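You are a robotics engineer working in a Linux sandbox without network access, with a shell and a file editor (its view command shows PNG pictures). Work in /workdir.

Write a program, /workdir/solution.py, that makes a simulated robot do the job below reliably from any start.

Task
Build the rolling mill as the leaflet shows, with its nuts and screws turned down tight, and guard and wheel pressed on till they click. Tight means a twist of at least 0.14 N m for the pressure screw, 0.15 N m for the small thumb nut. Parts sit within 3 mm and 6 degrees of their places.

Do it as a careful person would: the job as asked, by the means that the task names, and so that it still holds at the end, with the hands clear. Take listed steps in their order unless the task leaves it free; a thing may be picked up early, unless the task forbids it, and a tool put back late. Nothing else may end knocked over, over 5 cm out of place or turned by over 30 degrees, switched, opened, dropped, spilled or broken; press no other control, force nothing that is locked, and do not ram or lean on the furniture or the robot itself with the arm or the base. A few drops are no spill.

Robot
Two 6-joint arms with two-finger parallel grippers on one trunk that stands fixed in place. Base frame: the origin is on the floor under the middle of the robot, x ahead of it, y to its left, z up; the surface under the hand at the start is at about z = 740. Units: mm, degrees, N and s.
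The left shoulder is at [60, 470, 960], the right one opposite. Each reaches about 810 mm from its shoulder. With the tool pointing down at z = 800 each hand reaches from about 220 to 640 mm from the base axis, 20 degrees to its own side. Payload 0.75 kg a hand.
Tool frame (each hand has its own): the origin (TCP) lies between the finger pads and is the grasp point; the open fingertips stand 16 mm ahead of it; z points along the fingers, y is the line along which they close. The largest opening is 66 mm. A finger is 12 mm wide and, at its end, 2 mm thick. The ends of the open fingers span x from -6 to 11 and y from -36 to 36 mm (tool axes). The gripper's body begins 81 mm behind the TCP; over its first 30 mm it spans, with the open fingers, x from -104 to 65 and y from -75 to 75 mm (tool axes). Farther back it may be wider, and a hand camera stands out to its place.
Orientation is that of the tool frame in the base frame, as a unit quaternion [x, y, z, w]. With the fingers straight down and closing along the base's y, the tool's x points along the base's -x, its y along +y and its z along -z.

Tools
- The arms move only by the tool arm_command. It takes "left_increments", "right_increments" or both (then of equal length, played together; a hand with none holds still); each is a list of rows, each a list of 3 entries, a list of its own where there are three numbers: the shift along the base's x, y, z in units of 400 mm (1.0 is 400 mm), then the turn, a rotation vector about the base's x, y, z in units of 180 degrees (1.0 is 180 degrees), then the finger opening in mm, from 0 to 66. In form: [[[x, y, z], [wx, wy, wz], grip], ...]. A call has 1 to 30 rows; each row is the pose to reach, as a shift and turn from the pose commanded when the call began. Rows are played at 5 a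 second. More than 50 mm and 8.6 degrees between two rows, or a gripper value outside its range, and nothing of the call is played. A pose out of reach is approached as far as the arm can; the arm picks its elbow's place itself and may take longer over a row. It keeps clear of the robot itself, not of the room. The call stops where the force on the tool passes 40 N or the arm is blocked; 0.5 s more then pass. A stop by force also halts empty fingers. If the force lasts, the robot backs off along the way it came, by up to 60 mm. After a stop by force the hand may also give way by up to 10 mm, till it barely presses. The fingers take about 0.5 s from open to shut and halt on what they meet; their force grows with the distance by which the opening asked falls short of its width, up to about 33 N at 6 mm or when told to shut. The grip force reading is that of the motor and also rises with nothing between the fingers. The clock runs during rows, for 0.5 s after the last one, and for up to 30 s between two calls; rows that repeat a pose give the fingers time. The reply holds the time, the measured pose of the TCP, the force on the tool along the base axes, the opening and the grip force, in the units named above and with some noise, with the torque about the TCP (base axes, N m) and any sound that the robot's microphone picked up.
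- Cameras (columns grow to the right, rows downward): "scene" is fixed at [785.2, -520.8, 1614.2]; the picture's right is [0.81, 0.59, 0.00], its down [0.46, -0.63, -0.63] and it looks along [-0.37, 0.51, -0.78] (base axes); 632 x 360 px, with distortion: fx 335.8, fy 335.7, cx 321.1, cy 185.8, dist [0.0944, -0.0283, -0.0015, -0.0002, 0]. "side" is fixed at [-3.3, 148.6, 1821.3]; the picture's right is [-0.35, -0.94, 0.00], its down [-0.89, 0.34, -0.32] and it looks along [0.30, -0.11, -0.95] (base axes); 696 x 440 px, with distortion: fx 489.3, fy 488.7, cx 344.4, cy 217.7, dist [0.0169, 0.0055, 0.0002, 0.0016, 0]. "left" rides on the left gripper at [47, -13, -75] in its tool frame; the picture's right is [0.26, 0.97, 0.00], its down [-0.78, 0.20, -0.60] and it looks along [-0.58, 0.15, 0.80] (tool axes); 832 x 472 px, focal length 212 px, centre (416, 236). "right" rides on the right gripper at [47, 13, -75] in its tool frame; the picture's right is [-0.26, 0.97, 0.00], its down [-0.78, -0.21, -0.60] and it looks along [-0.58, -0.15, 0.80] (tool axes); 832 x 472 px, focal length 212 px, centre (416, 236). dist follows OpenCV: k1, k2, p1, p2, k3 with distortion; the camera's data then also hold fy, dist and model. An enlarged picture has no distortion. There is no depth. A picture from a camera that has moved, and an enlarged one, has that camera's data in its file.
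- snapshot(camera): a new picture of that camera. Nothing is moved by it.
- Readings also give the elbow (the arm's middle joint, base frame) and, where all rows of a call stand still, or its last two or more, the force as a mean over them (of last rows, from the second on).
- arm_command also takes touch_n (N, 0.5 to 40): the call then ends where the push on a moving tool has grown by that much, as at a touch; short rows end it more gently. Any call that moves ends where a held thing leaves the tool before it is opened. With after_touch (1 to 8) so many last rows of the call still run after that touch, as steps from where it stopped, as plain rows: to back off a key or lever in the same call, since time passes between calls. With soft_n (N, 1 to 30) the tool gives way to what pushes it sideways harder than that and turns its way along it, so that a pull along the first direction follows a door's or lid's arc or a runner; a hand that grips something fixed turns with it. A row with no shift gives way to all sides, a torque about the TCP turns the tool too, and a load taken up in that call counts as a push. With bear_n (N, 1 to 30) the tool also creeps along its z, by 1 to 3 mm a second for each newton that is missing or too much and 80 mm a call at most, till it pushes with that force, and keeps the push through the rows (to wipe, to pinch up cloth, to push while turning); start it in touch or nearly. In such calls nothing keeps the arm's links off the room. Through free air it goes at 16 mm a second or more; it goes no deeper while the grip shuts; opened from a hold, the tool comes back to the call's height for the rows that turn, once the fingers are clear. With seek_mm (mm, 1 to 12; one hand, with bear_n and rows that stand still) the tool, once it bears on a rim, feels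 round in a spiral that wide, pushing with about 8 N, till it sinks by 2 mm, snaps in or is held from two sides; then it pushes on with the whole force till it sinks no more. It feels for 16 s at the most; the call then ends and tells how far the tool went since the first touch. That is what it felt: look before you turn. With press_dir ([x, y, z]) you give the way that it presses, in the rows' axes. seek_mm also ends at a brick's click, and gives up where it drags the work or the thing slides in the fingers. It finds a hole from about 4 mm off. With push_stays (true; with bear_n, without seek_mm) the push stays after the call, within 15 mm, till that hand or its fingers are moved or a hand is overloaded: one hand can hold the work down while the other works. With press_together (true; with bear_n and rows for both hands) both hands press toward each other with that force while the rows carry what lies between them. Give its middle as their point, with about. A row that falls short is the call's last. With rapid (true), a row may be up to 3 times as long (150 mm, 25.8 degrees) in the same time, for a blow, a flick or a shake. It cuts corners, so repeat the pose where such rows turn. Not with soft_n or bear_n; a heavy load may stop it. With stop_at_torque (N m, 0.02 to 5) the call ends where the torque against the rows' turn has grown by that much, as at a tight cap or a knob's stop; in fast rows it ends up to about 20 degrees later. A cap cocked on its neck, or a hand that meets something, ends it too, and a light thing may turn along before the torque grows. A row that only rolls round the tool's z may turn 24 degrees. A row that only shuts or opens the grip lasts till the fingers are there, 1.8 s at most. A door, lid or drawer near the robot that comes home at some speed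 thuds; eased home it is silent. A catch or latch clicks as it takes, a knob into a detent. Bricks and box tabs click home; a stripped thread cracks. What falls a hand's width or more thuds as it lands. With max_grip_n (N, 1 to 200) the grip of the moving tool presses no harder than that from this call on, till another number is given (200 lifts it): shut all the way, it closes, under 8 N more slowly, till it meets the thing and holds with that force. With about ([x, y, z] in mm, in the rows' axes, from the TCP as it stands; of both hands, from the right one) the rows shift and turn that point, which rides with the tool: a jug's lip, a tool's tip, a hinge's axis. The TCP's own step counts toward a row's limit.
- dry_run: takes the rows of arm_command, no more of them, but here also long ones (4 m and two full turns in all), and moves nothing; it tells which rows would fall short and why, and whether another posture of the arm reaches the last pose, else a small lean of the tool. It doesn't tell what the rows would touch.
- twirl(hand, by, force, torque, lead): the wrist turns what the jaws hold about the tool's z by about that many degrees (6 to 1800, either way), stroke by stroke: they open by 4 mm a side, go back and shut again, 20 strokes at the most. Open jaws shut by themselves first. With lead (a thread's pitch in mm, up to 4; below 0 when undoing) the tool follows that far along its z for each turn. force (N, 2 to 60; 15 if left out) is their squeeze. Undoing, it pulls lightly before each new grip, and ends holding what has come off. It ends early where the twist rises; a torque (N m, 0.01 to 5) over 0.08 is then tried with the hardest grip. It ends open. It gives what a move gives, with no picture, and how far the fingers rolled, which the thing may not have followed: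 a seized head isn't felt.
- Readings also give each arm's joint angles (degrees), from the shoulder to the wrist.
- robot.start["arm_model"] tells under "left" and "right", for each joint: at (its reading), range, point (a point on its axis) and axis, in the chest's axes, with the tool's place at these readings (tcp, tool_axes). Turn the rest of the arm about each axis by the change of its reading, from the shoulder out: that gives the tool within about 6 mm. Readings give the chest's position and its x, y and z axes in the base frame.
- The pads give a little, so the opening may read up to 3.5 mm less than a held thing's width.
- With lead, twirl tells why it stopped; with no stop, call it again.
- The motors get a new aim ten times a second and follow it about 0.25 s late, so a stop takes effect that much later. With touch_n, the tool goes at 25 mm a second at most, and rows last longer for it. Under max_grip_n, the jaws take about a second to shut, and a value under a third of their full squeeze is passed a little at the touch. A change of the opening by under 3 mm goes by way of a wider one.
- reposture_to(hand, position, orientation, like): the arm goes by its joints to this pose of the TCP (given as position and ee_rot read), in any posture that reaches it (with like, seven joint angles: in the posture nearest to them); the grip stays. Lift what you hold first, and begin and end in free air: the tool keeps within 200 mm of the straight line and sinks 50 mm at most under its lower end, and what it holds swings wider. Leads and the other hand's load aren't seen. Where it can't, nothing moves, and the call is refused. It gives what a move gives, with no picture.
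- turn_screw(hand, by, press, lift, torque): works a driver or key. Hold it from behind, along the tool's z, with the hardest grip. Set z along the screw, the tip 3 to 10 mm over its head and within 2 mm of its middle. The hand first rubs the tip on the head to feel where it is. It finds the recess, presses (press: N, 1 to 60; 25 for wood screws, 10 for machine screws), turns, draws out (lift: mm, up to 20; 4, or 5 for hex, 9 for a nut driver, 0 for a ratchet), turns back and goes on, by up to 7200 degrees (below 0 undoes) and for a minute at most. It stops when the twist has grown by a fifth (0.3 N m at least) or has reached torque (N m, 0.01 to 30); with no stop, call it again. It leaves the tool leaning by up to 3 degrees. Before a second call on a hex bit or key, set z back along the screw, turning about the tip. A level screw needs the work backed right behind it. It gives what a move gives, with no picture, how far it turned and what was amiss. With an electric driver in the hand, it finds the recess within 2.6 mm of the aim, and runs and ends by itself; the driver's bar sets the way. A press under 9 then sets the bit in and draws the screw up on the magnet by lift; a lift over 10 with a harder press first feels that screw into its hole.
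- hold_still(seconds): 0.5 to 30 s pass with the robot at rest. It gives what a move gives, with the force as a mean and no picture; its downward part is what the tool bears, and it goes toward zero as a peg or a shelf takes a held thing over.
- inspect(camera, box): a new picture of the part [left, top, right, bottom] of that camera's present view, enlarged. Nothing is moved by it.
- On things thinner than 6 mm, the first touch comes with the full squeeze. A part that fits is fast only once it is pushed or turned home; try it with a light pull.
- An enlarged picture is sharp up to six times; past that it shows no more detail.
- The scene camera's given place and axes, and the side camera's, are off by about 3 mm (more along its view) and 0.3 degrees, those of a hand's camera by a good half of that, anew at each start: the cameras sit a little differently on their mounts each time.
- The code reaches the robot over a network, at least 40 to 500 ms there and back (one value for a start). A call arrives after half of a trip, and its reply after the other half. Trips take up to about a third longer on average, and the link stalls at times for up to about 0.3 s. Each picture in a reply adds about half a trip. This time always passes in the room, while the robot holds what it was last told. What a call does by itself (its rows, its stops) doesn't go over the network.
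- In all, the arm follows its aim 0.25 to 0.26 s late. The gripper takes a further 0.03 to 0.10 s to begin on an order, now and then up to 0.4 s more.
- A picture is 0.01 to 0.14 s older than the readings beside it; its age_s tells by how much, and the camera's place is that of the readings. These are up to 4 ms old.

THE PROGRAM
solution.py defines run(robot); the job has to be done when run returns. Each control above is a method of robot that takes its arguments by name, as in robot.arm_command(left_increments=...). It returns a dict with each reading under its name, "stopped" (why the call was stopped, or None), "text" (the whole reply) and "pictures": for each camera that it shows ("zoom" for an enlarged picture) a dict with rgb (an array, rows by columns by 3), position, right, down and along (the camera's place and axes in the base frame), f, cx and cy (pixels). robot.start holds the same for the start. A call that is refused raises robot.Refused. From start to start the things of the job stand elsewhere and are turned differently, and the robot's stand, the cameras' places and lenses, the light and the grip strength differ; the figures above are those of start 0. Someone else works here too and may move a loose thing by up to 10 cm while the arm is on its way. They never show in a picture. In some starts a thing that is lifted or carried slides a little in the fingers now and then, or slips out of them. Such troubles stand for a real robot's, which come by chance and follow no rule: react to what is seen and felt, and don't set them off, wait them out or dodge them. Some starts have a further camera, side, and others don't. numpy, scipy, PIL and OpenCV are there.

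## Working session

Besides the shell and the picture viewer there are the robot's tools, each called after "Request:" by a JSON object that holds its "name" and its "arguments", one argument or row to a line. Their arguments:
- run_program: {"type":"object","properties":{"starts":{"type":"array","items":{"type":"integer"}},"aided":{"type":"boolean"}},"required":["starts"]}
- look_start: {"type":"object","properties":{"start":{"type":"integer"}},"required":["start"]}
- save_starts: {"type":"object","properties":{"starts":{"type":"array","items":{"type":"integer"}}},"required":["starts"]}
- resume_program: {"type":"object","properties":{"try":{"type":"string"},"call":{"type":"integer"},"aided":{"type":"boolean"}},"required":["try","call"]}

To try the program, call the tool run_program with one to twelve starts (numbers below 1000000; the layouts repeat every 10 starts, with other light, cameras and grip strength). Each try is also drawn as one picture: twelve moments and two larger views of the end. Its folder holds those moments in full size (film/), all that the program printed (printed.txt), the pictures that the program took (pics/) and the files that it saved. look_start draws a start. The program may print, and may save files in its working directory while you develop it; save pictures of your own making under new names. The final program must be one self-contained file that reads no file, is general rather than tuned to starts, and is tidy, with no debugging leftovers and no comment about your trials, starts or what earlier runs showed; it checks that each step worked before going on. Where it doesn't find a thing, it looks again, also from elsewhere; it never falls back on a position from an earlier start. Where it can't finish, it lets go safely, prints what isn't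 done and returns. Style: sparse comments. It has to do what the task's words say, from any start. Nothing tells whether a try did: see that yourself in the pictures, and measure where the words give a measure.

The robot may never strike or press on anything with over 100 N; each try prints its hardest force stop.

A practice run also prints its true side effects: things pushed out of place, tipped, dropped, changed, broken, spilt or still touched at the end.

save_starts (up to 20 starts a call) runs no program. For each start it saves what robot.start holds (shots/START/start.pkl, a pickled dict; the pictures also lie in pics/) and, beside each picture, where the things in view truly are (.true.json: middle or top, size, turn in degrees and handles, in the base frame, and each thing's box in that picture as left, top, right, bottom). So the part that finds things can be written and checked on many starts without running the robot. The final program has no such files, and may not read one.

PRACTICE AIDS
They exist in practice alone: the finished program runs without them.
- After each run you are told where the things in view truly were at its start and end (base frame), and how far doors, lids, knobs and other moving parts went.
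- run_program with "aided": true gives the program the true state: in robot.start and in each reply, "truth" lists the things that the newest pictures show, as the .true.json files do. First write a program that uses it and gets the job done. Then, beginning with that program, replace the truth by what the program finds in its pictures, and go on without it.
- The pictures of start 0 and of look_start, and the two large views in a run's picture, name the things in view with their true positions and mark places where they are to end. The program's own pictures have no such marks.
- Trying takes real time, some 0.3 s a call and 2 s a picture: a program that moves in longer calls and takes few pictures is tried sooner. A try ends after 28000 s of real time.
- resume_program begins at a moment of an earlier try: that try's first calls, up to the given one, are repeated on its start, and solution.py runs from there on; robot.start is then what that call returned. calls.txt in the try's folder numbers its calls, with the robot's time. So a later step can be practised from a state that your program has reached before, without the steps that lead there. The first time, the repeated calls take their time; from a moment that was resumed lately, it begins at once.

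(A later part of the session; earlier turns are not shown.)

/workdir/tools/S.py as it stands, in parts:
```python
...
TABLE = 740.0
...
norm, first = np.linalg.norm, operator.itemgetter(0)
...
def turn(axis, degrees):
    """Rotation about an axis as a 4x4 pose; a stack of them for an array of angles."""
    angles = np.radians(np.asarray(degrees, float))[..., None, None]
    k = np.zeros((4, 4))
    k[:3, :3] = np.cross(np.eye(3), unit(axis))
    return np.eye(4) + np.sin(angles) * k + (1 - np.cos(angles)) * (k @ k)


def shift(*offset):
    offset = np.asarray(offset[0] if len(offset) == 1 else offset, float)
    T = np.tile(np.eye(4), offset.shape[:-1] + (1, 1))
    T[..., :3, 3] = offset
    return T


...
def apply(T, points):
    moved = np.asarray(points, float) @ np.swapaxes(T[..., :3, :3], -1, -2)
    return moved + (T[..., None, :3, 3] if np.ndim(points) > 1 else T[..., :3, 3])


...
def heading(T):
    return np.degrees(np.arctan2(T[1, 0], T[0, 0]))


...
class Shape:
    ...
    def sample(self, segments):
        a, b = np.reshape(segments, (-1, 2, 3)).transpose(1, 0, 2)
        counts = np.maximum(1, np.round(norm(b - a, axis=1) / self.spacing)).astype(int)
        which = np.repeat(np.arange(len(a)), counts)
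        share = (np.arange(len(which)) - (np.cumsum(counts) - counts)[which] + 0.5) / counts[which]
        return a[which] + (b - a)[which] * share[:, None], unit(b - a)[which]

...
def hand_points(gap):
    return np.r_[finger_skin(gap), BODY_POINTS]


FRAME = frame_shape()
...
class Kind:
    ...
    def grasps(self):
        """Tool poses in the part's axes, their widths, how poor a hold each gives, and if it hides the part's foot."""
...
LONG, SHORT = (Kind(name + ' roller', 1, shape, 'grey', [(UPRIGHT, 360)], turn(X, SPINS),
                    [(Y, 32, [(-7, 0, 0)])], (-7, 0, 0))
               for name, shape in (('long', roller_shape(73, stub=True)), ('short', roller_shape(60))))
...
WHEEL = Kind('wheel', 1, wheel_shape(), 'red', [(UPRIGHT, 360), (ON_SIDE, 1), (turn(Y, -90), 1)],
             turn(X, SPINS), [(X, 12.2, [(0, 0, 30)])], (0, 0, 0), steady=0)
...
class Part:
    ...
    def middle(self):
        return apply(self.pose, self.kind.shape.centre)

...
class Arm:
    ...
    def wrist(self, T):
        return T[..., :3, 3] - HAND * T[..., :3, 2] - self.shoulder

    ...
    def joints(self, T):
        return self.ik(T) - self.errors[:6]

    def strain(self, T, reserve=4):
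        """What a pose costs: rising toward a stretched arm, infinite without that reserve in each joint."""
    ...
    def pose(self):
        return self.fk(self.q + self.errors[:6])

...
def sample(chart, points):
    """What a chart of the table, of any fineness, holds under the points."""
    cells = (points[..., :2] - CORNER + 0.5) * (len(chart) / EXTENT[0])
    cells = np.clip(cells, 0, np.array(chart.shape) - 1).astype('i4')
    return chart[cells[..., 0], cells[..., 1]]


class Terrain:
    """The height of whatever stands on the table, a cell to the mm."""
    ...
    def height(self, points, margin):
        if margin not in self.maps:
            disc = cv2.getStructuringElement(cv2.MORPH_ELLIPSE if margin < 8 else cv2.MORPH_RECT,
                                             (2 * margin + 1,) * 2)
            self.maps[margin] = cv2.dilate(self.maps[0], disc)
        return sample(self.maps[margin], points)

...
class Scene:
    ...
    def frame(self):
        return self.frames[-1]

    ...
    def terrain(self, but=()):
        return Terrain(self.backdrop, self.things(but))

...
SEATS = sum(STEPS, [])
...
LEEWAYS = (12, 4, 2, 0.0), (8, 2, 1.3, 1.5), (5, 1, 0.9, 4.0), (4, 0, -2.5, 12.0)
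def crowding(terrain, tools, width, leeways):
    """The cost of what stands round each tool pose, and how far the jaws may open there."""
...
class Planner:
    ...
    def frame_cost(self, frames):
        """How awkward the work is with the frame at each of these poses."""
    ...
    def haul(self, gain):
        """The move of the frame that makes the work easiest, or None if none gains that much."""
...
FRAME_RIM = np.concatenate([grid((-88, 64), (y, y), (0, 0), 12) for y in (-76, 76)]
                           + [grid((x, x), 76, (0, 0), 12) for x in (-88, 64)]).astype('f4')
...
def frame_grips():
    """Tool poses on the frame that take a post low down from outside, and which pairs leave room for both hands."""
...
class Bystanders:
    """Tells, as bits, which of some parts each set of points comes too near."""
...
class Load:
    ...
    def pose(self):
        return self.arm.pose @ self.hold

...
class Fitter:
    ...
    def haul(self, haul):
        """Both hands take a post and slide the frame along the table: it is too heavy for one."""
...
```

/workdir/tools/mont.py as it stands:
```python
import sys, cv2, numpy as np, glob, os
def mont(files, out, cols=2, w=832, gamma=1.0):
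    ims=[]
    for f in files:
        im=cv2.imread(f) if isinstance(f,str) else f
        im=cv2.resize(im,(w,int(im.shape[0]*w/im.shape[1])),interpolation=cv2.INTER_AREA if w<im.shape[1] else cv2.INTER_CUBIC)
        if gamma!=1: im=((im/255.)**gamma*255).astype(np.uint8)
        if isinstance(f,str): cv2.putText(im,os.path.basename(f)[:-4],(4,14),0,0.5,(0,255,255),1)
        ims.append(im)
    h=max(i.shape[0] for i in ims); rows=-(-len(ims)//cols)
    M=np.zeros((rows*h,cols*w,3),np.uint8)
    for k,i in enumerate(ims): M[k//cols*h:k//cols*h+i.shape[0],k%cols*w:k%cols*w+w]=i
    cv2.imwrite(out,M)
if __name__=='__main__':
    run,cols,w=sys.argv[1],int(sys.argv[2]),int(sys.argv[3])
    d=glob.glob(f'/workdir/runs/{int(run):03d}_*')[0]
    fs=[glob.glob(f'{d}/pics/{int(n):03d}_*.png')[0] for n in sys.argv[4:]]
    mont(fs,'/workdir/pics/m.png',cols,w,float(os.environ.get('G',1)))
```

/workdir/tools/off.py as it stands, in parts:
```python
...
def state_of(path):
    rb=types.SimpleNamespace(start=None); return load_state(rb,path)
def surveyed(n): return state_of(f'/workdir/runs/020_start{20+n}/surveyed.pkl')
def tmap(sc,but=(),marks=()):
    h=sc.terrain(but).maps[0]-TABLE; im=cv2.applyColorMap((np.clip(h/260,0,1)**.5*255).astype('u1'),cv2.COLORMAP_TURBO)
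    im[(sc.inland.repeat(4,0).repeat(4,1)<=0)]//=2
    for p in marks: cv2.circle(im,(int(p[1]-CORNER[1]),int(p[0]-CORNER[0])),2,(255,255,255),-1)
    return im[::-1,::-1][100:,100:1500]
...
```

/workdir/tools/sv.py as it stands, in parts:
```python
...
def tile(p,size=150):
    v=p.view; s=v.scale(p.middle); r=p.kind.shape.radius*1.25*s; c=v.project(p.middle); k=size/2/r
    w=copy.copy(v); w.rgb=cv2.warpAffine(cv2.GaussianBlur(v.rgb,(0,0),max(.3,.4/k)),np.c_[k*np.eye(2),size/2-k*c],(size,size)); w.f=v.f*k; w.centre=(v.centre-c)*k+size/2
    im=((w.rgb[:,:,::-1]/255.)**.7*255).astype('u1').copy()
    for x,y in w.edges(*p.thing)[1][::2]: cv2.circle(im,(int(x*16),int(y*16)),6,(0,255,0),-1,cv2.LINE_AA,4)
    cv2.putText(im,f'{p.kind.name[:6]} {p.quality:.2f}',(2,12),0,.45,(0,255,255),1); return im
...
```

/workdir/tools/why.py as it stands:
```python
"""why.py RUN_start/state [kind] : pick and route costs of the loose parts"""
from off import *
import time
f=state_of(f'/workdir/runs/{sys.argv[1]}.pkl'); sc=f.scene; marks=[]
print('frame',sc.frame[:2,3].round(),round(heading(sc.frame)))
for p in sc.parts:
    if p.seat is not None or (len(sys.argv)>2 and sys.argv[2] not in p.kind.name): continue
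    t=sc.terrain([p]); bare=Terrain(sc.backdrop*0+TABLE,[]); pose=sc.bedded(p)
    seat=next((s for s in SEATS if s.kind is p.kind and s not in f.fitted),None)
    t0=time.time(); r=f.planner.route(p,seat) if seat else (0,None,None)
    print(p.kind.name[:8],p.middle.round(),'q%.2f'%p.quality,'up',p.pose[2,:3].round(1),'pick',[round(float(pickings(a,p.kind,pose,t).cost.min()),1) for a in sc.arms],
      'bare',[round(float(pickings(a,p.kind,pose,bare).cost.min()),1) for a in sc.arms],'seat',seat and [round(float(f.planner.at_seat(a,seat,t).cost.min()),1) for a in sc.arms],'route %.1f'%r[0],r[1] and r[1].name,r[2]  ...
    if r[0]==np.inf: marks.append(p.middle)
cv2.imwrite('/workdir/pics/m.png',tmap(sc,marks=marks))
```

View /workdir/runs/038_start44/film.png

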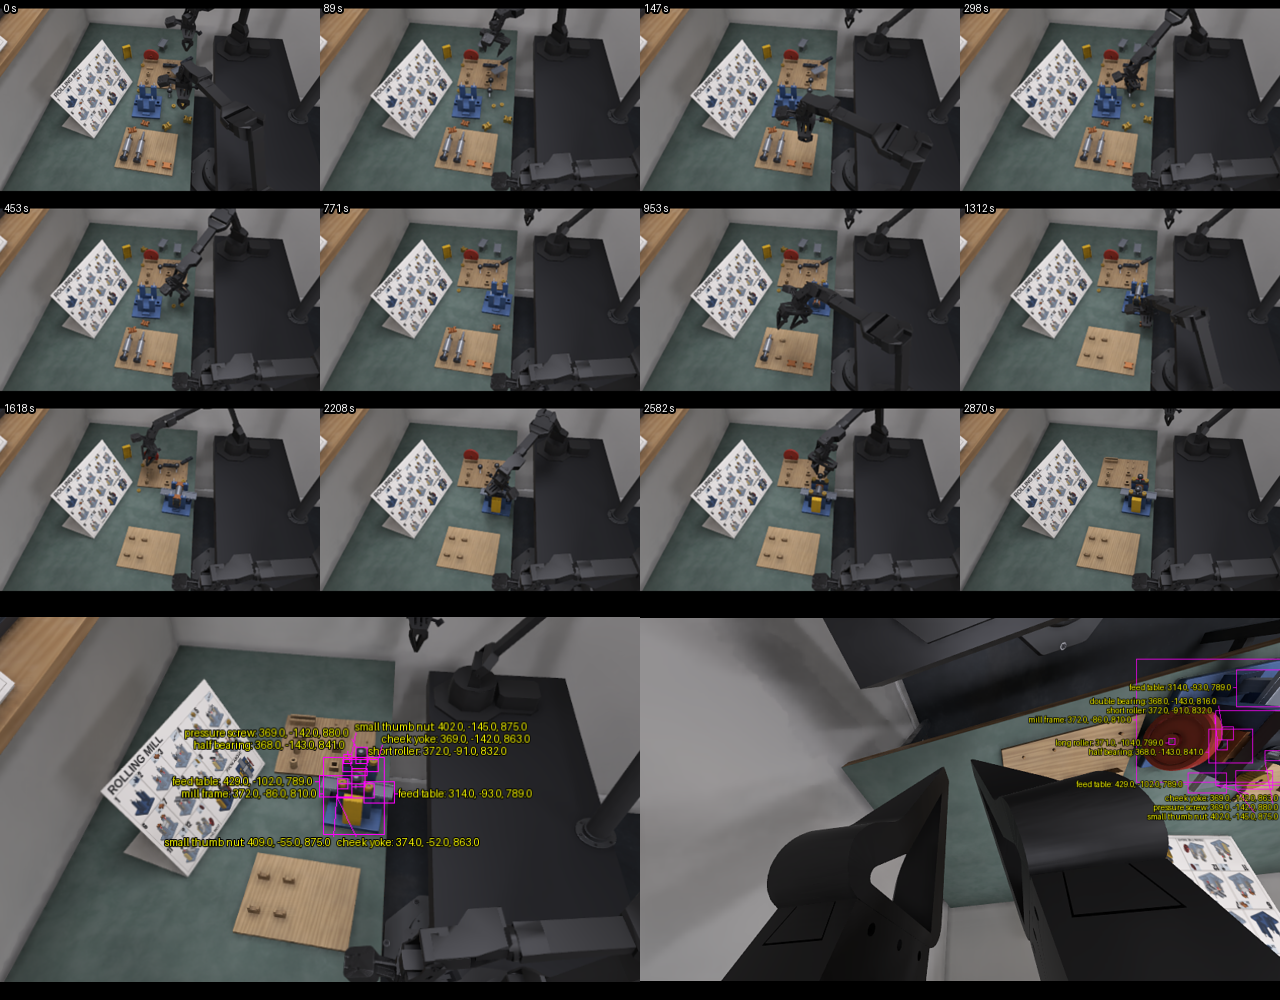

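```bash
cd /workdir; W=330 tools/P 38 46 170 270 | grep -v "creep" | cut -c1-330 | head -70; cd tools; python3 why.py 038_start46/failed2 roller
```

```text
 spot grey [204.77 -619.86 750.] None
board 0.92 0.77 [-0.23 -0.11 -0.52 3.23 -0.41 -4.48] [484.98 216.76 735.52] -2.11
board 0.79 0.82 [0.29 -0.27 0.23 0.73 -2.63 -0.08] [476.73 -312.63 739.92] 0.23
missing [] [('long ', [516.0, 216.0, 773.0], 0.59, 999), ('short', [578.0, 228.0, 774.0], 0.63, 999), ('feed ', [486.0, -259.0, 779.0], 0.83, 999), ('feed ', [565.0, -84.0, 778.0], 0.82, 999), ('guard', [662.0, -448.0, 794.0], 0.86, 39), ('wheel', [568.0, -404.0, 794.0], 0.59, 38), ('yoke', [612.0, -226.0, 755.0], 0.69, 26), ('y
SAVED surveyed clock 225.00 call 147
haul 14.37 stay [76.] (([11.6]), ([339., -65.]), 90, [], [[[-0.8, 0.0, -0.6], [45.5, -31.0, 62.0]], [[0.0, -0.6, -0.8], [-45.5, 31.0, 62.0]]])
 frame 0.73 0.64 [1. -0.12 0.69 -1.79 1.94 0.41]
 gap 15.80 [-8.5 -8. 10.6]
 frame 0.83 0.84 [-0.2 0.14 -0.85 2.75 -3.47 -0.82]
 gap 29.80 [-5.6 8.7 5.9]
 haul (([0.49, -0.72, 0.88, 6.1 , 3.06, 0.61]), ([18.1, -13.1, -10.2]), 29.9) (([0.08, -0.28, 0.64, 8.46, 0.31, 1.04]), ([18.8, 18.5, -15.7]), 15.8)
 haul (([0.38, -0.58, 0.64, 7.45, 3.18, 0.69]), ([18.2, -11.9, -10.7]), 29.9) (([-0.04, -0.38, 0.45, 9.22, 0.23, 1.4]), ([19.8, 17.4, -13.7]), 15.8)
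 haul (([0.42, -0.65, 0.75, 7.44, 3.12, 0.95]), ([17.2, -12.8, -9.9]), 29.9) (([-0.16, -0.45, 0.27, 8.61, 0.18, 1.97]), ([18.4, 17.9, -17.7]), 15.8)
 refind 0.30 0.83 [-0.52 0.56 -1.63 -2.22 -4.27 -0.05] [345.65 -69.11] 88.45
find [0.85, 0.85, 0.85, 0.76, 0.76, 0.76]
haul 23.53 stay [49.47] (([11.39]), ([339., -65.]), 89, ['double bearing'], [[[-0.8, 0.0, -0.6], [45.5, -31.0, 62.0]], [[0.0, -0.6, -0.8], [-45.5, 31.0, 62.0]]])
 examine double bearing 0.83 [0.83 0.98 0. 1.] [1.25 -0.42 0.56 -3.8 1.3 -1.4]
 [o005] spot grey [236.46 72.98 750.] None
pick right double bearing [299.28 55.3 758.28] cost 0.01 0.70 0.00 tilt 10.90 open 37.00 25.00 askew 0 lead inf
 gap 24.70 [-11.5 -22.3 2.]
 held double bearing 0.79 0.86 [0.14 0.23 -0.05 1.56 1.28 -0.35] 24.70
set down double bearing [0.07 -0.07 0.05 -0.13 -0.13 -0.36] [4.7 4.1 7.9]
 examine double bearing 0.82 [0.83 0.97 0. 1.] [0.75 -0.01 0.22 0.6 -0.38 -0.44]
 [o007] frame 0.71 0.64 [1.04 0.13 0.83 -1.53 0.99 -0.01]
 gap 15.80 [-7.5 -14.3 9.7]
 frame 0.82 0.84 [-0.15 0.15 -0.06 0.18 -0.59 0.32]
 gap 29.90 [-8.4 14.8 7.9]
 haul (([0.4 , 0.1 , -0.86, -10.76, -4.75, -0.21]), ([-13.1, 4.3, 4.2]), 30.8) (([-2.08, -0.29, -0.58, 4.38, -13.72, -1.16]), ([-8.5, -30.6, 16.5]), 18.1)
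STOP left 355.90 stopped in row 3 (right hand): the force on the tool passed its limit at 40 N (the readings are from after the stop); the commanded pose is now the measured one [5.9 -2.4 0.2]
STOP right 355.90 stopped in row 3 (right hand): the force on the tool passed its limit at 40 N (the readings are from after the stop); the commanded pose is now the measured one [1.6 6.9 1.1]
 haul (([-0., 0., -0., 0., 0., 0.]), ([5.9, -2.4, 0.2]), 30.7) (([0., -0., -0., 0., 0., 0.]), ([1.6, 6.9, 1.1]), 18.1)
 refind 0.42 0.87 [-0.19 -0. 0.15 -1.5 0.73 0.12] [339.91 -85.53] 94.39
 settle [-1.08 -0.31 -0.4 -0.22 -3.92 14.05] [-0.32 -0.56 -0.6 -2.13 0.25 6.46] 374.60
find [0.81, 0.81, 0.72, 0.72, 0.72, 0.81]
haul 15.54 stay [43.82] (([12.99]), ([352., -65.]), 86, [], [[[0.0, -0.6, -0.8], [45.5, 31.0, 62.0]], [[0.8, 0.0, -0.6], [-45.5, -31.0, 62.0]]])
 frame 0.83 0.60 [0.05 0.12 -0.05 0.05 -1.01 0.33]
 gap 15.80 [-4.2 16.1 2.3]
 settle [-0.31 -0.1 -1.8 2.18 4.5 7.58] [-0.31 -0.03 -0.2 -1. 0.71 -0.11] 401.30
 frame 0.73 0.77 [-0.24 0.69 0.53 -1.07 -0.31 -0.68]
 gap 29.80 [-12.3 -9.2 7.1]
 haul (([-1.82, 0.48, 0.26, -11.51, -9.26, -2.98]), ([-0.4, -27.6, -11.5]), 17.5) (([-0.27, -0.89, 1.91, -4.89, -1.47, -0.67]), ([4.9, -2.8, -4.1]), 30.0)
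 haul (([-1.9 , 0.8 , -0.37, -14.89, -9.86, -2.77]), ([-2.5, -25.1, -9.]), 18.1) (([-0.46, -0.44, 1.55, -5.42, -0.49, -1.01]), ([2.5, -1.1, -3.8]), 29.9)
 refind 0.77 0.82 [-0.05 0.86 6.47 -5.22 -4.92 -0.19] [338.24 -72.06] 94.83
haul -17.08 stay [14.92] None
SAVED hauled clock 427.40 call 278
route half bearing 2.66 left seat 426.30
 examine half bearing 0.84 [0.89 0.91 0. 0.85] [-0.61 0.99 -0.33 -5.12 -3.65 0.89]
frame [340. -72.] 95
long rol [516. 216. 773.] q0.60 up [-0. -0.  1.] pick [0.0, inf] bare [0.0, inf] seat [inf, 2.0] route inf None False 23.1s
short ro [578. 228. 774.] q0.60 up [-0.   0.4  0.9] pick [0.0, inf] bare [0.0, inf] seat [0.0, 0.0] route 1.8 left True 0.5s
```

View /workdir/pics/m.png

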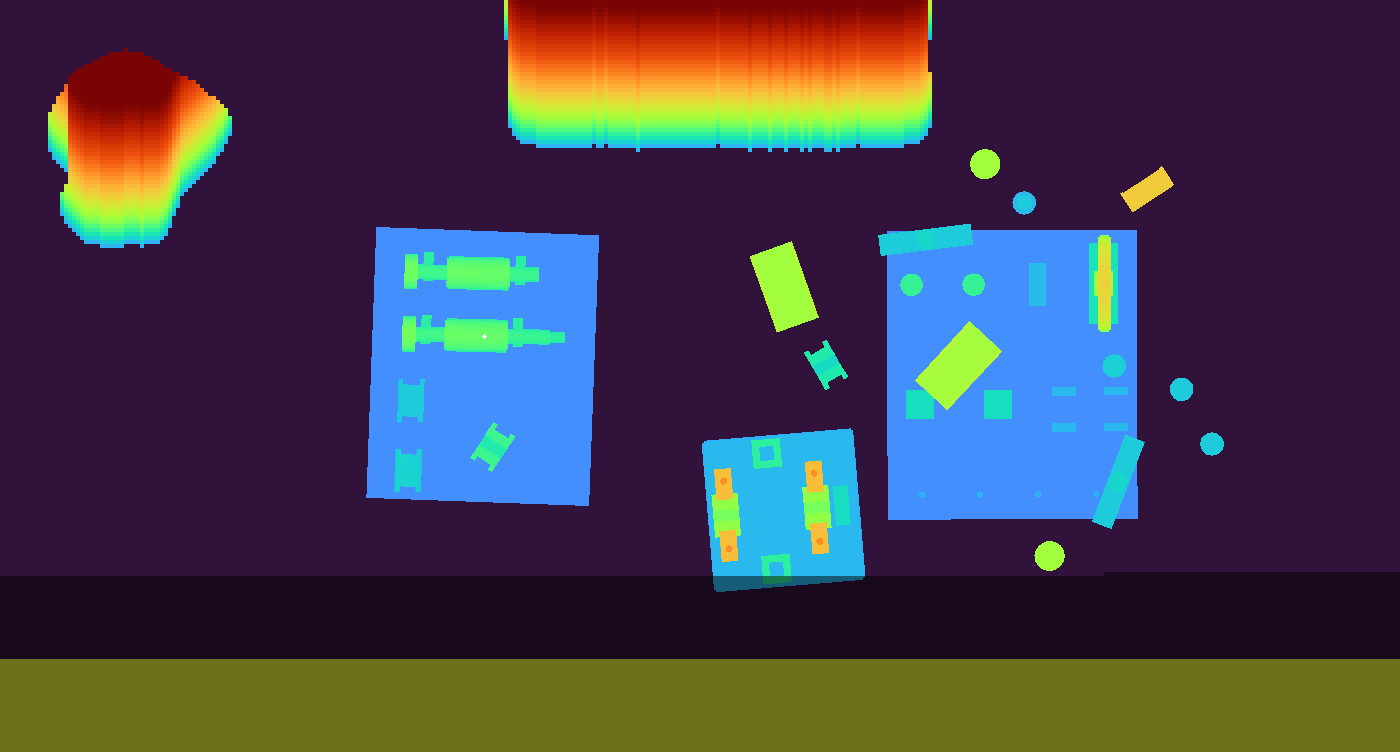

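```bash
cd /workdir/tools; cat > t24.py <<'EOF'
from off import *
import time
f=state_of('/workdir/runs/038_start42/surveyed.pkl'); sc=f.scene; pl=f.planner
print([ (p.kind.name[:5],p.middle.round().tolist()) for p in sc.parts]); print([(T[:3,3].round(),round(heading(T))) for s,T in sc.boards])
cv2.imwrite('/workdir/pics/m.png',tmap(sc))
S.log=print
t0=time.time(); pl.haul(5); print(time.time()-t0)
f=surveyed(2); f.planner.haul(5);  print([(T[:3,3].round(),round(heading(T))) for s,T in f.scene.boards])
# feasible roller attitudes
F=shift(450,0,TABLE); t=Terrain(sc.backdrop*0+TABLE,[(FRAME,F)])
for seat in (SEATS[2],):
    k=seat.kind; tools=F@seat.pose@k.twins[:,None]@k.grasps[0]; tools=tools.reshape(-1,4,4); poor=np.tile(k.grasps[2],len(k.twins))
    ok=tools[:,2,2]<-.1; tools,poor=tools[ok],poor[ok]
    c,o=crowding(t,tools,32,LEEWAYS[:3]); c+=poor
    d={}
    for T,cc in zip(tools,c):
        key=(round(np.degrees(np.arcsin(T[0,2]))/5)*5,round(np.degrees(np.arctan2(T[1,2],-T[2,2]))),int(np.sign(T[0,0])))
        if cc<d.get(key,(np.inf,))[0]: d[key]=(round(float(cc),1),(T[:3,3]-F[:3,3]).round().tolist())
    for key in sorted(d):
        if key[1]>=0: print(key,d[key])
EOF
python3 t24.py | head -90
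```

```text
[('long ', [509.0, 308.0, 775.0]), ('short', [571.0, 321.0, 776.0]), ('feed ', [498.0, -151.0, 779.0]), ('feed ', [327.0, -386.0, 778.0]), ('guard', [383.0, -35.0, 795.0]), ('wheel', [566.0, -307.0, 794.0]), ('yoke', [433.0, -367.0, 754.0]), ('yoke', [468.0, -71.0, 754.0]), ('press', [558.0, -53.0, 775.0]), ('doubl', [353.0, 285.0, 764.0]), ('doubl', [465.0, 452.0, 758.0]), ('half ', [445.0, 380.0, 754.0]), ('half ', [663.0, 343.0, 753.0]), ('half ', [372.0, 380.0, 754.0]), ('half ', [395.0, 120.0, 751.0]), ('nut', [588.0, -388.0, 753.0]), ('nut', [659.0, -186.0, 753.0]), ('nut', [297.0, -193.0, 753.0]), ('nut', [341.0, 158.0, 753.0])]
[(array([477., 309., 740.]), 0), (array([ 475., -216.,  740.]), 0)]
haul 311.8687157496486 stay [316.87] None
1.9051637649536133
haul 311.3097315053436 stay [316.31] None
[(array([477., 309., 740.]), 0), (array([ 475., -216.,  740.]), 0)]
(-10, 0, -1) (2.9, [-1.0, 0.0, 71.0])
(-10, 0, 1) (2.9, [-9.0, -0.0, 73.0])
(-10, 45, -1) (2.9, [-1.0, -8.0, 68.0])
(-10, 60, -1) (4.4, [-3.0, -1.0, 61.0])
(-10, 60, 1) (3.2, [-9.0, -13.0, 67.0])
(0, 0, -1) (2.8, [-3.0, 0.0, 72.0])
(0, 0, 1) (4.2, [-11.0, -0.0, 72.0])
(0, 60, -1) (1.3, [-3.0, -12.0, 67.0])
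(0, 60, 1) (5.3, [-11.0, -12.0, 67.0])
```

View /workdir/pics/m.png

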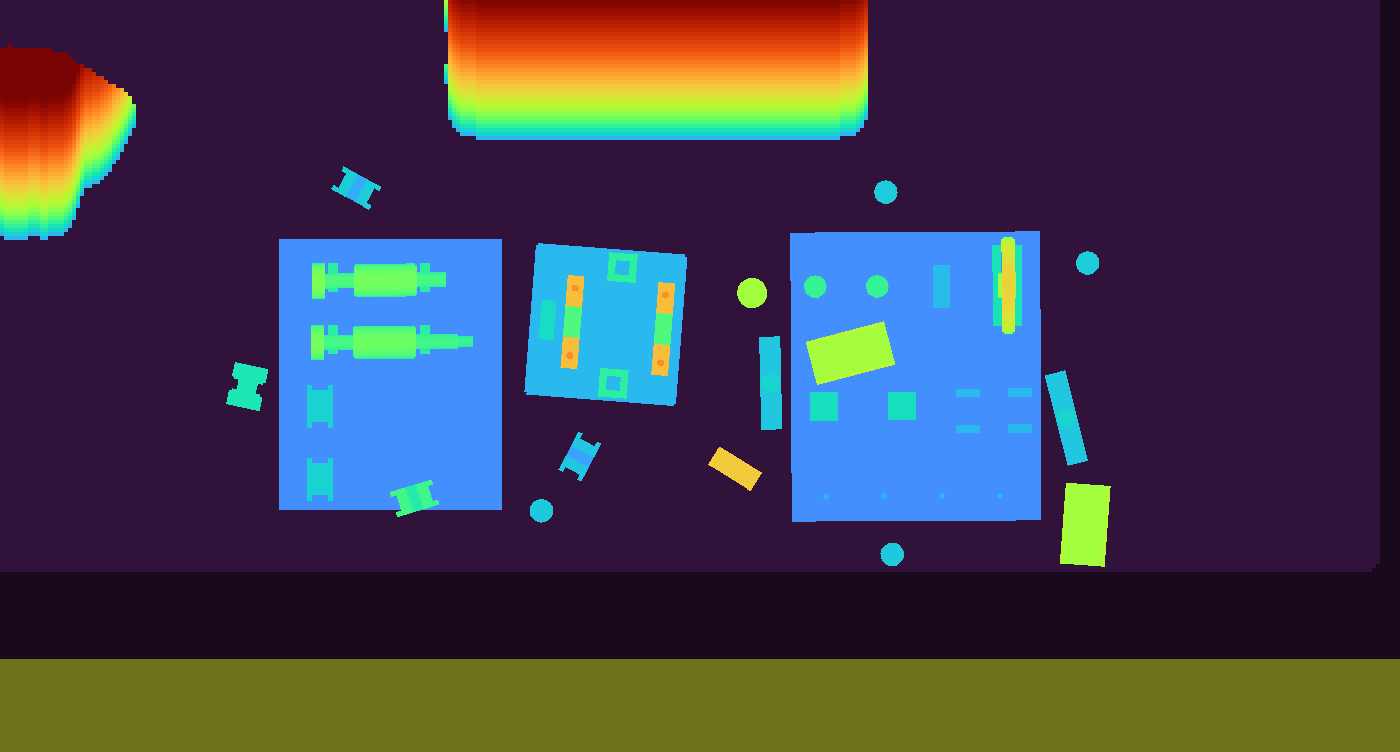

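```bash
cd /workdir; grep -n "^note" runs/038_start46/log.txt | tail -4 | sed 's/miss.*frame/frame/'; echo; W=250 G="creep\|examine\|held\|spot\|set down\|^pick\|^route" tools/P 38 44 158 158;  sed -n 310,390p runs/038_start44/log.txt | grep -v "creep\|rec \|spot\|\[o" | sed 's/miss.*frame/frame/; s/np.float64//g; s/array//g; s/  */ /g' | cut -c1-260; sed -n 145,242p runs/038_start45/log.txt | grep "haul\|^note\|refind\|find\|STOP" | sed 's/miss.*frame/frame/; s/np.float64//g; s/array//g; s/  */ /g' | cut -c1-200
```

```text
11:note right 0.81 1.00 frame [396.48 -58.97] 89.81
198:note left 0.85 0.99 frame [333.66 -86.3 ] 104.07
243:note left 0.81 0.99 frame [334. -81.52] 101.28
266:note right 0.77 0.82 frame [340.19 -72.1 ] 94.85

haul 121.97 stay [456.18] (([65.74]), ([391., -91.]), -73, ['feed table', 'pressure screw', 'pressure screw', 'double bearing', 'double bearing', 'nut', 'nut'], [[[0.8, 0.0, -0.6], [-45.5, -31.0, 62.0]], [[-0.8, 0.0, -0.6], [45.5, -31.0, 62.0]]])
set down nut [-0.08 0.01 -0.05 0.27 -0.18 -0.94] [-0.9 -1.5 5.1]
 examine nut 0.90 [0.94 0.91 0. 1. ] [-0.88 -0.89 -0.07 -0.91 -0.5 -0.61]
 righted nut 38.67 60.00
 frame 0.85 0.64 [ 0.13 0.21 0.21 0.36 -0.59 -0.16]
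 gap 29.80 [-14.5 -8. 5.6]
 frame 0.77 0.64 [-0.1 0.18 -0.09 -0. 0.02 -0.47]
 gap 29.80 [-15.2 12.6 6.2]
STOP left 571.70 stopped in row 4 (right hand): the force on the tool passed its limit at 40 N (the readings are from after the stop); the commanded pose is now the measured one [-16. 9.4 0.2]
STOP right 571.70 stopped in row 4 (right hand): the force on the tool passed its limit at 40 N (the readings are from after the stop); the commanded pose is now the measured one [-7.4 -2. 0. ]
 haul (([-0., 0., 0., 0., 0., 0.]), ([-16. , 9.4, 0.2]), 30.0) (([-0., -0., 0., 0., 0., 0.]), ([-7.4, -2. , 0. ]), 29.8)
 refind 0.79 0.80 [-0.16 0.14 -0.61 -1.19 -0.3 -0.4 ] [529.74 -54.67] -88.17
note left 0.79 0.80 frame [529.83 -54.34] -88.14
haul 56.56 stay [415.44] (([51.]), ([ 365., -104.]), -88, [], [[[0.8, 0.0, -0.6], [-45.5, -31.0, 62.0]], [[-0.8, 0.0, -0.6], [45.5, -31.0, 62.0]]])
 settle [-1.55 -1.56 -0.07 5.72 -3.23 18.46] [ 0.16 -0.26 0.21 1.87 1.84 1.33] 593.60
 frame 0.77 0.73 [-0.09 0.16 0.02 -0.31 0.13 -0.12]
 gap 29.80 [-10.4 10.1 6.3]
 settle [ 0.82 -1.54 0.2 4.48 3.59 12.83] [ 0.06 -0.18 0.36 -0.07 1.08 0.49] 612.30
 frame 0.84 0.62 [ 0.17 0.24 0.35 0.82 -0.26 -0.07]
 gap 29.80 [-16.2 -7.5 5. ]
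 haul (([-0.06, -0.26, 0.7 , 6.41, 3.32, 0.28]), ([ 19.7, -13. , -9. ]), 30.0) (([ 0.19, -0.03, -0.9 , 4.77, 1.97, 0.44]), ([ 27.7, 16.6, -13.1]), 30.0)
 haul (([ 0.03, -0.25, 0.69, 8.24, 4.21, 0.27]), ([ 21.8, -13. , -10. ]), 29.8) (([ 0.48, -0.09, -1.16, 5.78, 1.48, 0.97]), ([ 27.8, 13.4, -13.1]), 29.8)
 haul (([ 0.03, -0.25, 0.87, 9.08, 4.68, 0.38]), ([ 19.9, -15.6, -11.7]), 30.0) (([ 0.45, 0.09, -1.24, 6.47, 0.84, 1.35]), ([ 24.3, 14.9, -17.5]), 29.8)
 haul (([ 0.1 , -0.35, 1.04, 10.29, 4.83, 0.32]), ([ 18.4, -11.1, -8.6]), 30.0) (([ 0.47, 0.01, -1.41, 7.58, 0.09, 1.92]), ([ 23.3, 12.3, -16.3]), 30.0)
 haul (([ 0.06, -0.33, 1.07, 12.01, 5.29, 0.33]), ([ 19.6, -10.9, -9.4]), 30.0) (([ 0.45, 0.02, -1.63, 9.22, -0.13, 2.41]), ([ 23. , 10.7, -14.4]), 30.0)
 haul (([-0.25, -0.36, 1.38, 12.27, 5.7 , 0.19]), ([ 16.9, -11.3, -10.5]), 30.0) (([-0.01, -0.12, -1.83, 9.83, -0.33, 3. ]), ([ 22.4, 12. , -14.1]), 30.0)
 haul (([-0.21, -0.42, 1.45, 13.72, 5.87, 0.32]), ([ 18.1, -10.4, -9.7]), 30.0) (([ 0.24, -0.16, -2. , 10.94, -0.58, 3.28]), ([ 23.2, 9.6, -14.1]), 30.0)
 haul (([ 0.01, -0.3 , 1.55, 14.54, 5.77, 0.53]), ([ 16.9, -11.6, -10.5]), 30.0) (([ 0.31, -0.11, -2.05, 11.65, -0.98, 3.6 ]), ([ 22.7, 9.7, -15.3]), 30.0)
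 refind 0.87 0.66 [ 0.12 0.23 -0.24 -0.55 3.57 0.06] [ 378.16 -102.04] -90.08
note right 0.87 0.66 frame [ 378.43 -102.25] -90.06
haul 11.45 stay [51.33] (([9.42]), ([352., -78.]), -105, [], [[[0.0, 0.6, -0.8], [-45.5, -31.0, 62.0]], [[0.0, -0.6, -0.8], [45.5, 31.0, 62.0]]])
 frame 0.85 0.62 [-0.24 -0.03 -0.26 -0.79 0.58 -0.48]
 gap 16.00 [22.6 14.2 -0.6]
 frame 0.72 0.65 [ 0.09 -0.06 -0.33 -0.74 2.42 0.03]
 gap 16.00 [-5.9 11.2 5. ]
STOP left 691.30 stopped in row 5 (left hand): the force on the tool passed its limit at 40 N (the readings are from after the stop); the commanded pose is now the measured one [-4.6 17.6 -1. ]
STOP right 691.30 stopped in row 5 (left hand): the force on the tool passed its limit at 40 N (the readings are from after the stop); the commanded pose is now the measured one [-23.5 -12.2 0.2]
 haul (([ 0., 0., -0., 0., 0., 0.]), ([-4.6, 17.6, -1. ]), 16.0) (([-0., 0., -0., 0., 0., 0.]), ([-23.5, -12.2, 0.2]), 16.0)
 refind 0.77 0.74 [ 0.1 -0.06 0.65 -0.32 1.86 0.31] [372.43 -94.72] -94.05
note left 0.77 0.74 frame [372.47 -94.91] -94.07
haul 9.19 stay [41.19] None
SAVED hauled clock 708.10 call 399
haul 38.84 stay [164.64] (([21.8]), ([339., 26.]), 98, ['yoke', 'half bearing'], [[[0.0, -0.6, -0.8], [45.5, 31.0, 62.0]], [[0.8, 0.0, -0.6], [-45.5, -31.0, 62.0]]])
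 haul (([ 0.17, -0.14, -0.48, 6.18, 1.07, 1.09]), ([ 15.1, -16.7, -13.1]), 15.8) (([ 0.01, -0.28, -0.8 , 4.96, -1.03, 0.77]), ([ 23.6, 19.8, -13. ]), 29.9)
 haul (([ 0.29, -0.36, -0.1 , 6.98, 1.45, 1.34]), ([ 17.2, -19.3, -12.3]), 16.1) (([-0.09, -0.4 , -1.1 , 6.67, -1.5 , 1.57]), ([ 20.1, 16.7, -12.3]), 29.9)
 haul (([ 0.19, -0.26, -0.27, 8.42, 2.6 , 1.54]), ([ 13.7, -13.1, -8. ]), 16.1) (([-0.17, -0.27, -1.55, 8.28, -1.56, 2.17]), ([ 21.2, 15.9, -13.8]), 29.9)
 haul (([ 0.27, -0.23, 0.09, 7.49, 3.32, 1.82]), ([12.6, -6.3, -9.3]), 16.1) (([-0.07, -0.47, -1.28, 8.51, -0.85, 2.75]), ([ 20.2, 16.5, -13. ]), 29.9)
 refind 0.27 0.83 [ 0.32 0.21 1.63 1.69 3.39 -0.24] [350.17 29.16] 98.35
find [0.79, 0.79, 0.71, 0.71, 0.71, 0.79]
note right 0.79 0.98 frame [336.29 48.02] 83.34
haul 21.94 stay [42.37] (([18.78]), ([326., 13.]), 98, [], [[[-0.8, 0.0, -0.6], [45.5, -31.0, 62.0]], [[0.0, -0.6, -0.8], [-45.5, 31.0, 62.0]]])
 haul (([ 0.49, -0.45, -0.44, 0.98, 3.87, -0.85]), ([ 7.7, -2.5, -9.6]), 29.9) (([ 1.48, -0.21, 0.13, -1.83, 6.01, 1.29]), ([ 7.5, 30.5, -13.1]), 16.3)
 haul (([ 0.73, -0.47, -0.46, 1.09, 3.94, -1.34]), ([ 8.4, -2.7, -8.1]), 29.9) (([ 1.37, 0.13, 0.12, -2.96, 6.86, 1.89]), ([ 7.3, 28.5, -15.3]), 16.5)
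 refind 0.84 0.83 [-0.07 0.11 -2.56 2.59 -3.51 0.37] [324.56 18.71] 95.83
note left 0.84 0.83 frame [324.6 19.05] 95.84
haul -3.47 stay [19.53] None
SAVED hauled clock 417.00 call 231
```

```bash
cd /workdir/tools; cat > t24.py <<'EOF'
from off import *
import time
f=state_of('/workdir/runs/038_start42/surveyed.pkl'); sc=f.scene; pl=f.planner
grips,apart=frame_grips(); print(len(grips))
loose = [part for part in sc.parts if part.seat is None and part.kind not in (LONG, SHORT, WHEEL)]
fixed=sc.terrain(loose+[FRAME]); hand=hand_points(44)[::3]
for g in grips:
    T=sc.frame@g; h=apply(T,hand)
    print(g[:3,3],g[:3,2].round(1),g[:3,0].round(1),'room %.0f'%(h[:,2]-fixed.height(h,9)).min(),[round(float(a.strain(T)),1) for a in sc.arms],[round(norm(a.wrist(T))) for a in sc.arms], sc.arms[1].joints(T).round())
EOF
python3 t24.py | head -90
```

```text
32
[45.5 31.  62. ] [ 0.  -0.6 -0.8] [-0.   0.8 -0.6] room 43 [inf, inf] [760, 790] [  38.   79.   11.   31.  117. -133.]
[45.5 31.  62. ] [ 0.  -0.6 -0.8] [ 0.  -0.8  0.6] room 48 [inf, inf] [760, 790] [ 38.  79.  11.  31. 117.  47.]
[45.5 31.  62. ] [-0.8  0.  -0.6] [-0.6  0.   0.8] room -4 [inf, inf] [761, 597] [ 35.  71.  31.  51.  51. 104.]
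[45.5 31.  62. ] [ 0.  -0.8 -0.6] [-0.   0.6 -0.8] room 44 [inf, inf] [787, 813] [  37.   81.   11.   40.  123. -131.]
[45.5 31.  62. ] [ 0.  -0.8 -0.6] [ 0.  -0.6  0.8] room 31 [inf, inf] [787, 813] [ 37.  81.  11.  40. 123.  49.]
[45.5 31.  62. ] [-0.9  0.  -0.5] [-0.5  0.   0.9] room -16 [inf, inf] [780, 584] [34. 70. 42. 74. 47. 82.]
[45.5 31.  62. ] [ 0.  -0.9 -0.5] [-0.   0.5 -0.9] room 39 [inf, inf] [809, 832] [  35.   83.   11.   51.  129. -126.]
[45.5 31.  62. ] [ 0.  -0.9 -0.5] [ 0.  -0.5  0.9] room 8 [inf, inf] [809, 832] [ 35.  83.  11.  51. 129.  54.]
[ 45.5 -31.   62. ] [ 0.   0.6 -0.8] [-0.   0.8  0.6] room 48 [0.5, inf] [523, 603] [  58.   73.   22.  -33.   70. -111.]
[ 45.5 -31.   62. ] [ 0.   0.6 -0.8] [ 0.  -0.8 -0.6] room 43 [0.3, inf] [523, 603] [ 58.  73.  22. -33.  70.  69.]
[ 45.5 -31.   62. ] [-0.8  0.  -0.6] [-0.6  0.   0.8] room 26 [inf, 0.6] [720, 551] [40. 57. 60. 63. 39. 90.]
[ 45.5 -31.   62. ] [ 0.   0.8 -0.6] [-0.   0.6  0.8] room 34 [0.7, inf] [504, 591] [ 61.  69.  37. -50.  62. -96.]
[ 45.5 -31.   62. ] [ 0.   0.8 -0.6] [ 0.  -0.6 -0.8] room 44 [0.8, inf] [504, 591] [ 61.  69.  37. -50.  62.  84.]
[ 45.5 -31.   62. ] [-0.9  0.  -0.5] [-0.5  0.   0.9] room -0 [inf, 1.0] [740, 538] [38. 58. 66. 89. 41. 65.]
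[ 45.5 -31.   62. ] [ 0.   0.9 -0.5] [-0.   0.5  0.9] room 8 [1.1, inf] [494, 585] [ 63.  70.  41. -66.  62. -83.]
[ 45.5 -31.   62. ] [ 0.   0.9 -0.5] [ 0.  -0.5 -0.9] room 39 [1.5, inf] [494, 585] [ 63.  70.  41. -66.  62.  97.]
[-45.5  31.   62. ] [ 0.  -0.6 -0.8] [-0.   0.8 -0.6] room 43 [inf, inf] [717, 855] [  42.   78.   11.   33.  115. -129.]
[-45.5  31.   62. ] [ 0.  -0.6 -0.8] [ 0.  -0.8  0.6] room 48 [inf, inf] [717, 855] [ 42.  78.  11.  33. 115.  51.]
[-45.5  31.   62. ] [ 0.  -0.8 -0.6] [-0.   0.6 -0.8] room 44 [inf, inf] [745, 876] [  41.   80.   11.   43.  121. -126.]
[-45.5  31.   62. ] [ 0.8  0.  -0.6] [0.6 0.  0.8] room -8 [0.4, inf] [548, 907] [ 55.  80.  11. -27. 130. -44.]
[-45.5  31.   62. ] [ 0.  -0.8 -0.6] [ 0.  -0.6  0.8] room 24 [inf, inf] [745, 876] [ 41.  80.  11.  43. 121.  54.]
[-45.5  31.   62. ] [ 0.  -0.9 -0.5] [-0.   0.5 -0.9] room 39 [inf, inf] [769, 894] [  40.   83.   11.   53.  126. -123.]
[-45.5  31.   62. ] [ 0.9  0.  -0.5] [0.5 0.  0.9] room -0 [0.6, inf] [545, 929] [ 56.  82.  11. -37. 138. -49.]
[-45.5  31.   62. ] [ 0.  -0.9 -0.5] [ 0.  -0.5  0.9] room 0 [inf, inf] [769, 894] [ 40.  83.  11.  53. 126.  57.]
[-45.5 -31.   62. ] [ 0.   0.6 -0.8] [-0.   0.8  0.6] room 48 [0.7, inf] [458, 686] [  62.   79.   11.  -33.   76. -112.]
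[-45.5 -31.   62. ] [ 0.   0.6 -0.8] [ 0.  -0.8 -0.6] room 43 [0.6, inf] [458, 686] [ 62.  79.  11. -33.  76.  68.]
[-45.5 -31.   62. ] [ 0.   0.8 -0.6] [-0.   0.6  0.8] room 34 [1.1, inf] [437, 676] [  64.   81.   11.  -46.   73. -105.]
[-45.5 -31.   62. ] [ 0.8  0.  -0.6] [0.6 0.  0.8] room -7 [0.5, inf] [489, 877] [ 58.  80.  11. -24. 132. -40.]
[-45.5 -31.   62. ] [ 0.   0.8 -0.6] [ 0.  -0.6 -0.8] room 44 [1.4, inf] [437, 676] [ 64.  81.  11. -46.  73.  75.]
[-45.5 -31.   62. ] [ 0.   0.9 -0.5] [-0.   0.5  0.9] room 8 [1.5, inf] [424, 670] [ 66.  84.  11. -60.  71. -97.]
[-45.5 -31.   62. ] [ 0.9  0.  -0.5] [0.5 0.  0.9] room -33 [0.7, inf] [486, 900] [ 59.  83.  11. -34. 140. -45.]
[-45.5 -31.   62. ] [ 0.   0.9 -0.5] [ 0.  -0.5 -0.9] room 39 [2.3, inf] [424, 670] [ 66.  84.  11. -60.  71.  83.]
```

```bash
cd /workdir/tools; cat >> t24.py <<'EOF'
print(apart[10].astype(int), apart[13].astype(int))
scene=sc;touched=Bystanders(loose)
start = np.r_[scene.frame[:2, 3], heading(scene.frame)]
moves = np.mgrid[300:561:13, -130:131:13, -45:46:15].reshape(3, -1).T - start * (1, 1, 0)
x, y, yaw = (start + moves * np.linspace(0, 1, 7)[:, None, None]).T
paths = shift(np.dstack([x, y, np.full(x.shape, TABLE)])) @ turn(Z, yaw)
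rims = apply(paths[:, 1:].astype('f4'), FRAME_RIM).reshape(len(paths), -1, 3)
clear = ((fixed.height(rims, 9) < TABLE + 1).all(1)& (sample(scene.inland, apply(paths[:, -1], FRAME_RIM * 0.8)) > 0).all(1))
print(clear.sum()); paths=paths[clear]; c=pl.frame_cost(paths[:,-1]); o=np.argsort(c)
for r in (0,50,100,200,300,399,500,700):
    k=o[r]; tools=paths[k]@grips[:,None]; hands=apply(tools,hand).reshape(len(grips),-1,3); w=(fixed.height(hands, 9) + 8 < hands[..., 2]).all(1)
    print(r,paths[k,-1,:2,3],round(heading(paths[k,-1])),round(c[k]),[np.nonzero(a.strain(tools).max(1)<np.inf)[0].tolist() for a in sc.arms],np.nonzero(~w)[0])
EOF
python3 t24.py | tail -12
```

```text
[-45.5 -31.   62. ] [ 0.   0.9 -0.5] [-0.   0.5  0.9] room 8 [1.5, inf] [424, 670] [ 66.  84.  11. -60.  71. -97.]
[-45.5 -31.   62. ] [ 0.9  0.  -0.5] [0.5 0.  0.9] room -33 [0.7, inf] [486, 900] [ 59.  83.  11. -34. 140. -45.]
[-45.5 -31.   62. ] [ 0.   0.9 -0.5] [ 0.  -0.5 -0.9] room 39 [2.3, inf] [424, 670] [ 66.  84.  11. -60.  71.  83.]
[0 0 0 0 0 0 0 0 0 0 0 0 0 0 0 0 1 1 1 1 1 1 1 1 0 0 0 1 0 0 1 0] [0 0 0 0 0 0 0 0 0 0 0 0 0 0 0 0 1 1 1 1 1 1 1 1 0 0 0 1 0 0 1 0]
612
0 [352.  13.] -94 19 [[9, 12, 15, 19, 22, 25, 27, 28, 30, 31], [10, 13]] [ 2  5  8 10 11 12 13 14 15 19 22 23 24 26 27 28 29 30 31]
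50 [365.  65.] -109 37 [[9, 12, 19, 22, 24, 25, 26, 27, 28, 29, 30, 31], [10]] [ 2  5  8 11 12 13 14 15 19 22 23 24 26 27 29 30 31]
100 [378.  52.] -94 64 [[9, 12, 14, 15, 19, 22, 24, 25, 26, 27, 28, 29, 30, 31], [10, 13]] [ 2  5  8 10 11 13 14 15 19 22 23 24 26 27 29 30 31]
200 [456.  78.] -109 118 [[8, 9, 11, 12, 14, 15, 19, 22, 24, 25, 26, 27, 28, 29, 30, 31], [10, 13]] [ 2  5 13 19 22 23 27 30]
300 [456.  39.] -139 192 [[], []] [ 2  4  5  7 13 19 22 23 27 30]
399 [482.  26.] -139 284 [[], []] [ 2  4  5  7 13 19 22 23 27 30]
500 [521.   0.] -94 408 [[8, 9, 11, 12, 14, 15, 19, 24, 25, 26, 27, 28, 29, 30, 31], [10, 13]] [ 2  5 13 19 22 23 27 30]Traceback (most recent call last):
  File "/workdir/tools/t24.py", line 20, in <module>
    k=o[r]; tools=paths[k]@grips[:,None]; hands=apply(tools,hand).reshape(len(grips),-1,3); w=(fixed.height(hands, 9) + 8 < hands[..., 2]).all(1)
      ~^^^
IndexError: index 700 is out of bounds for axis 0 with size 612
```

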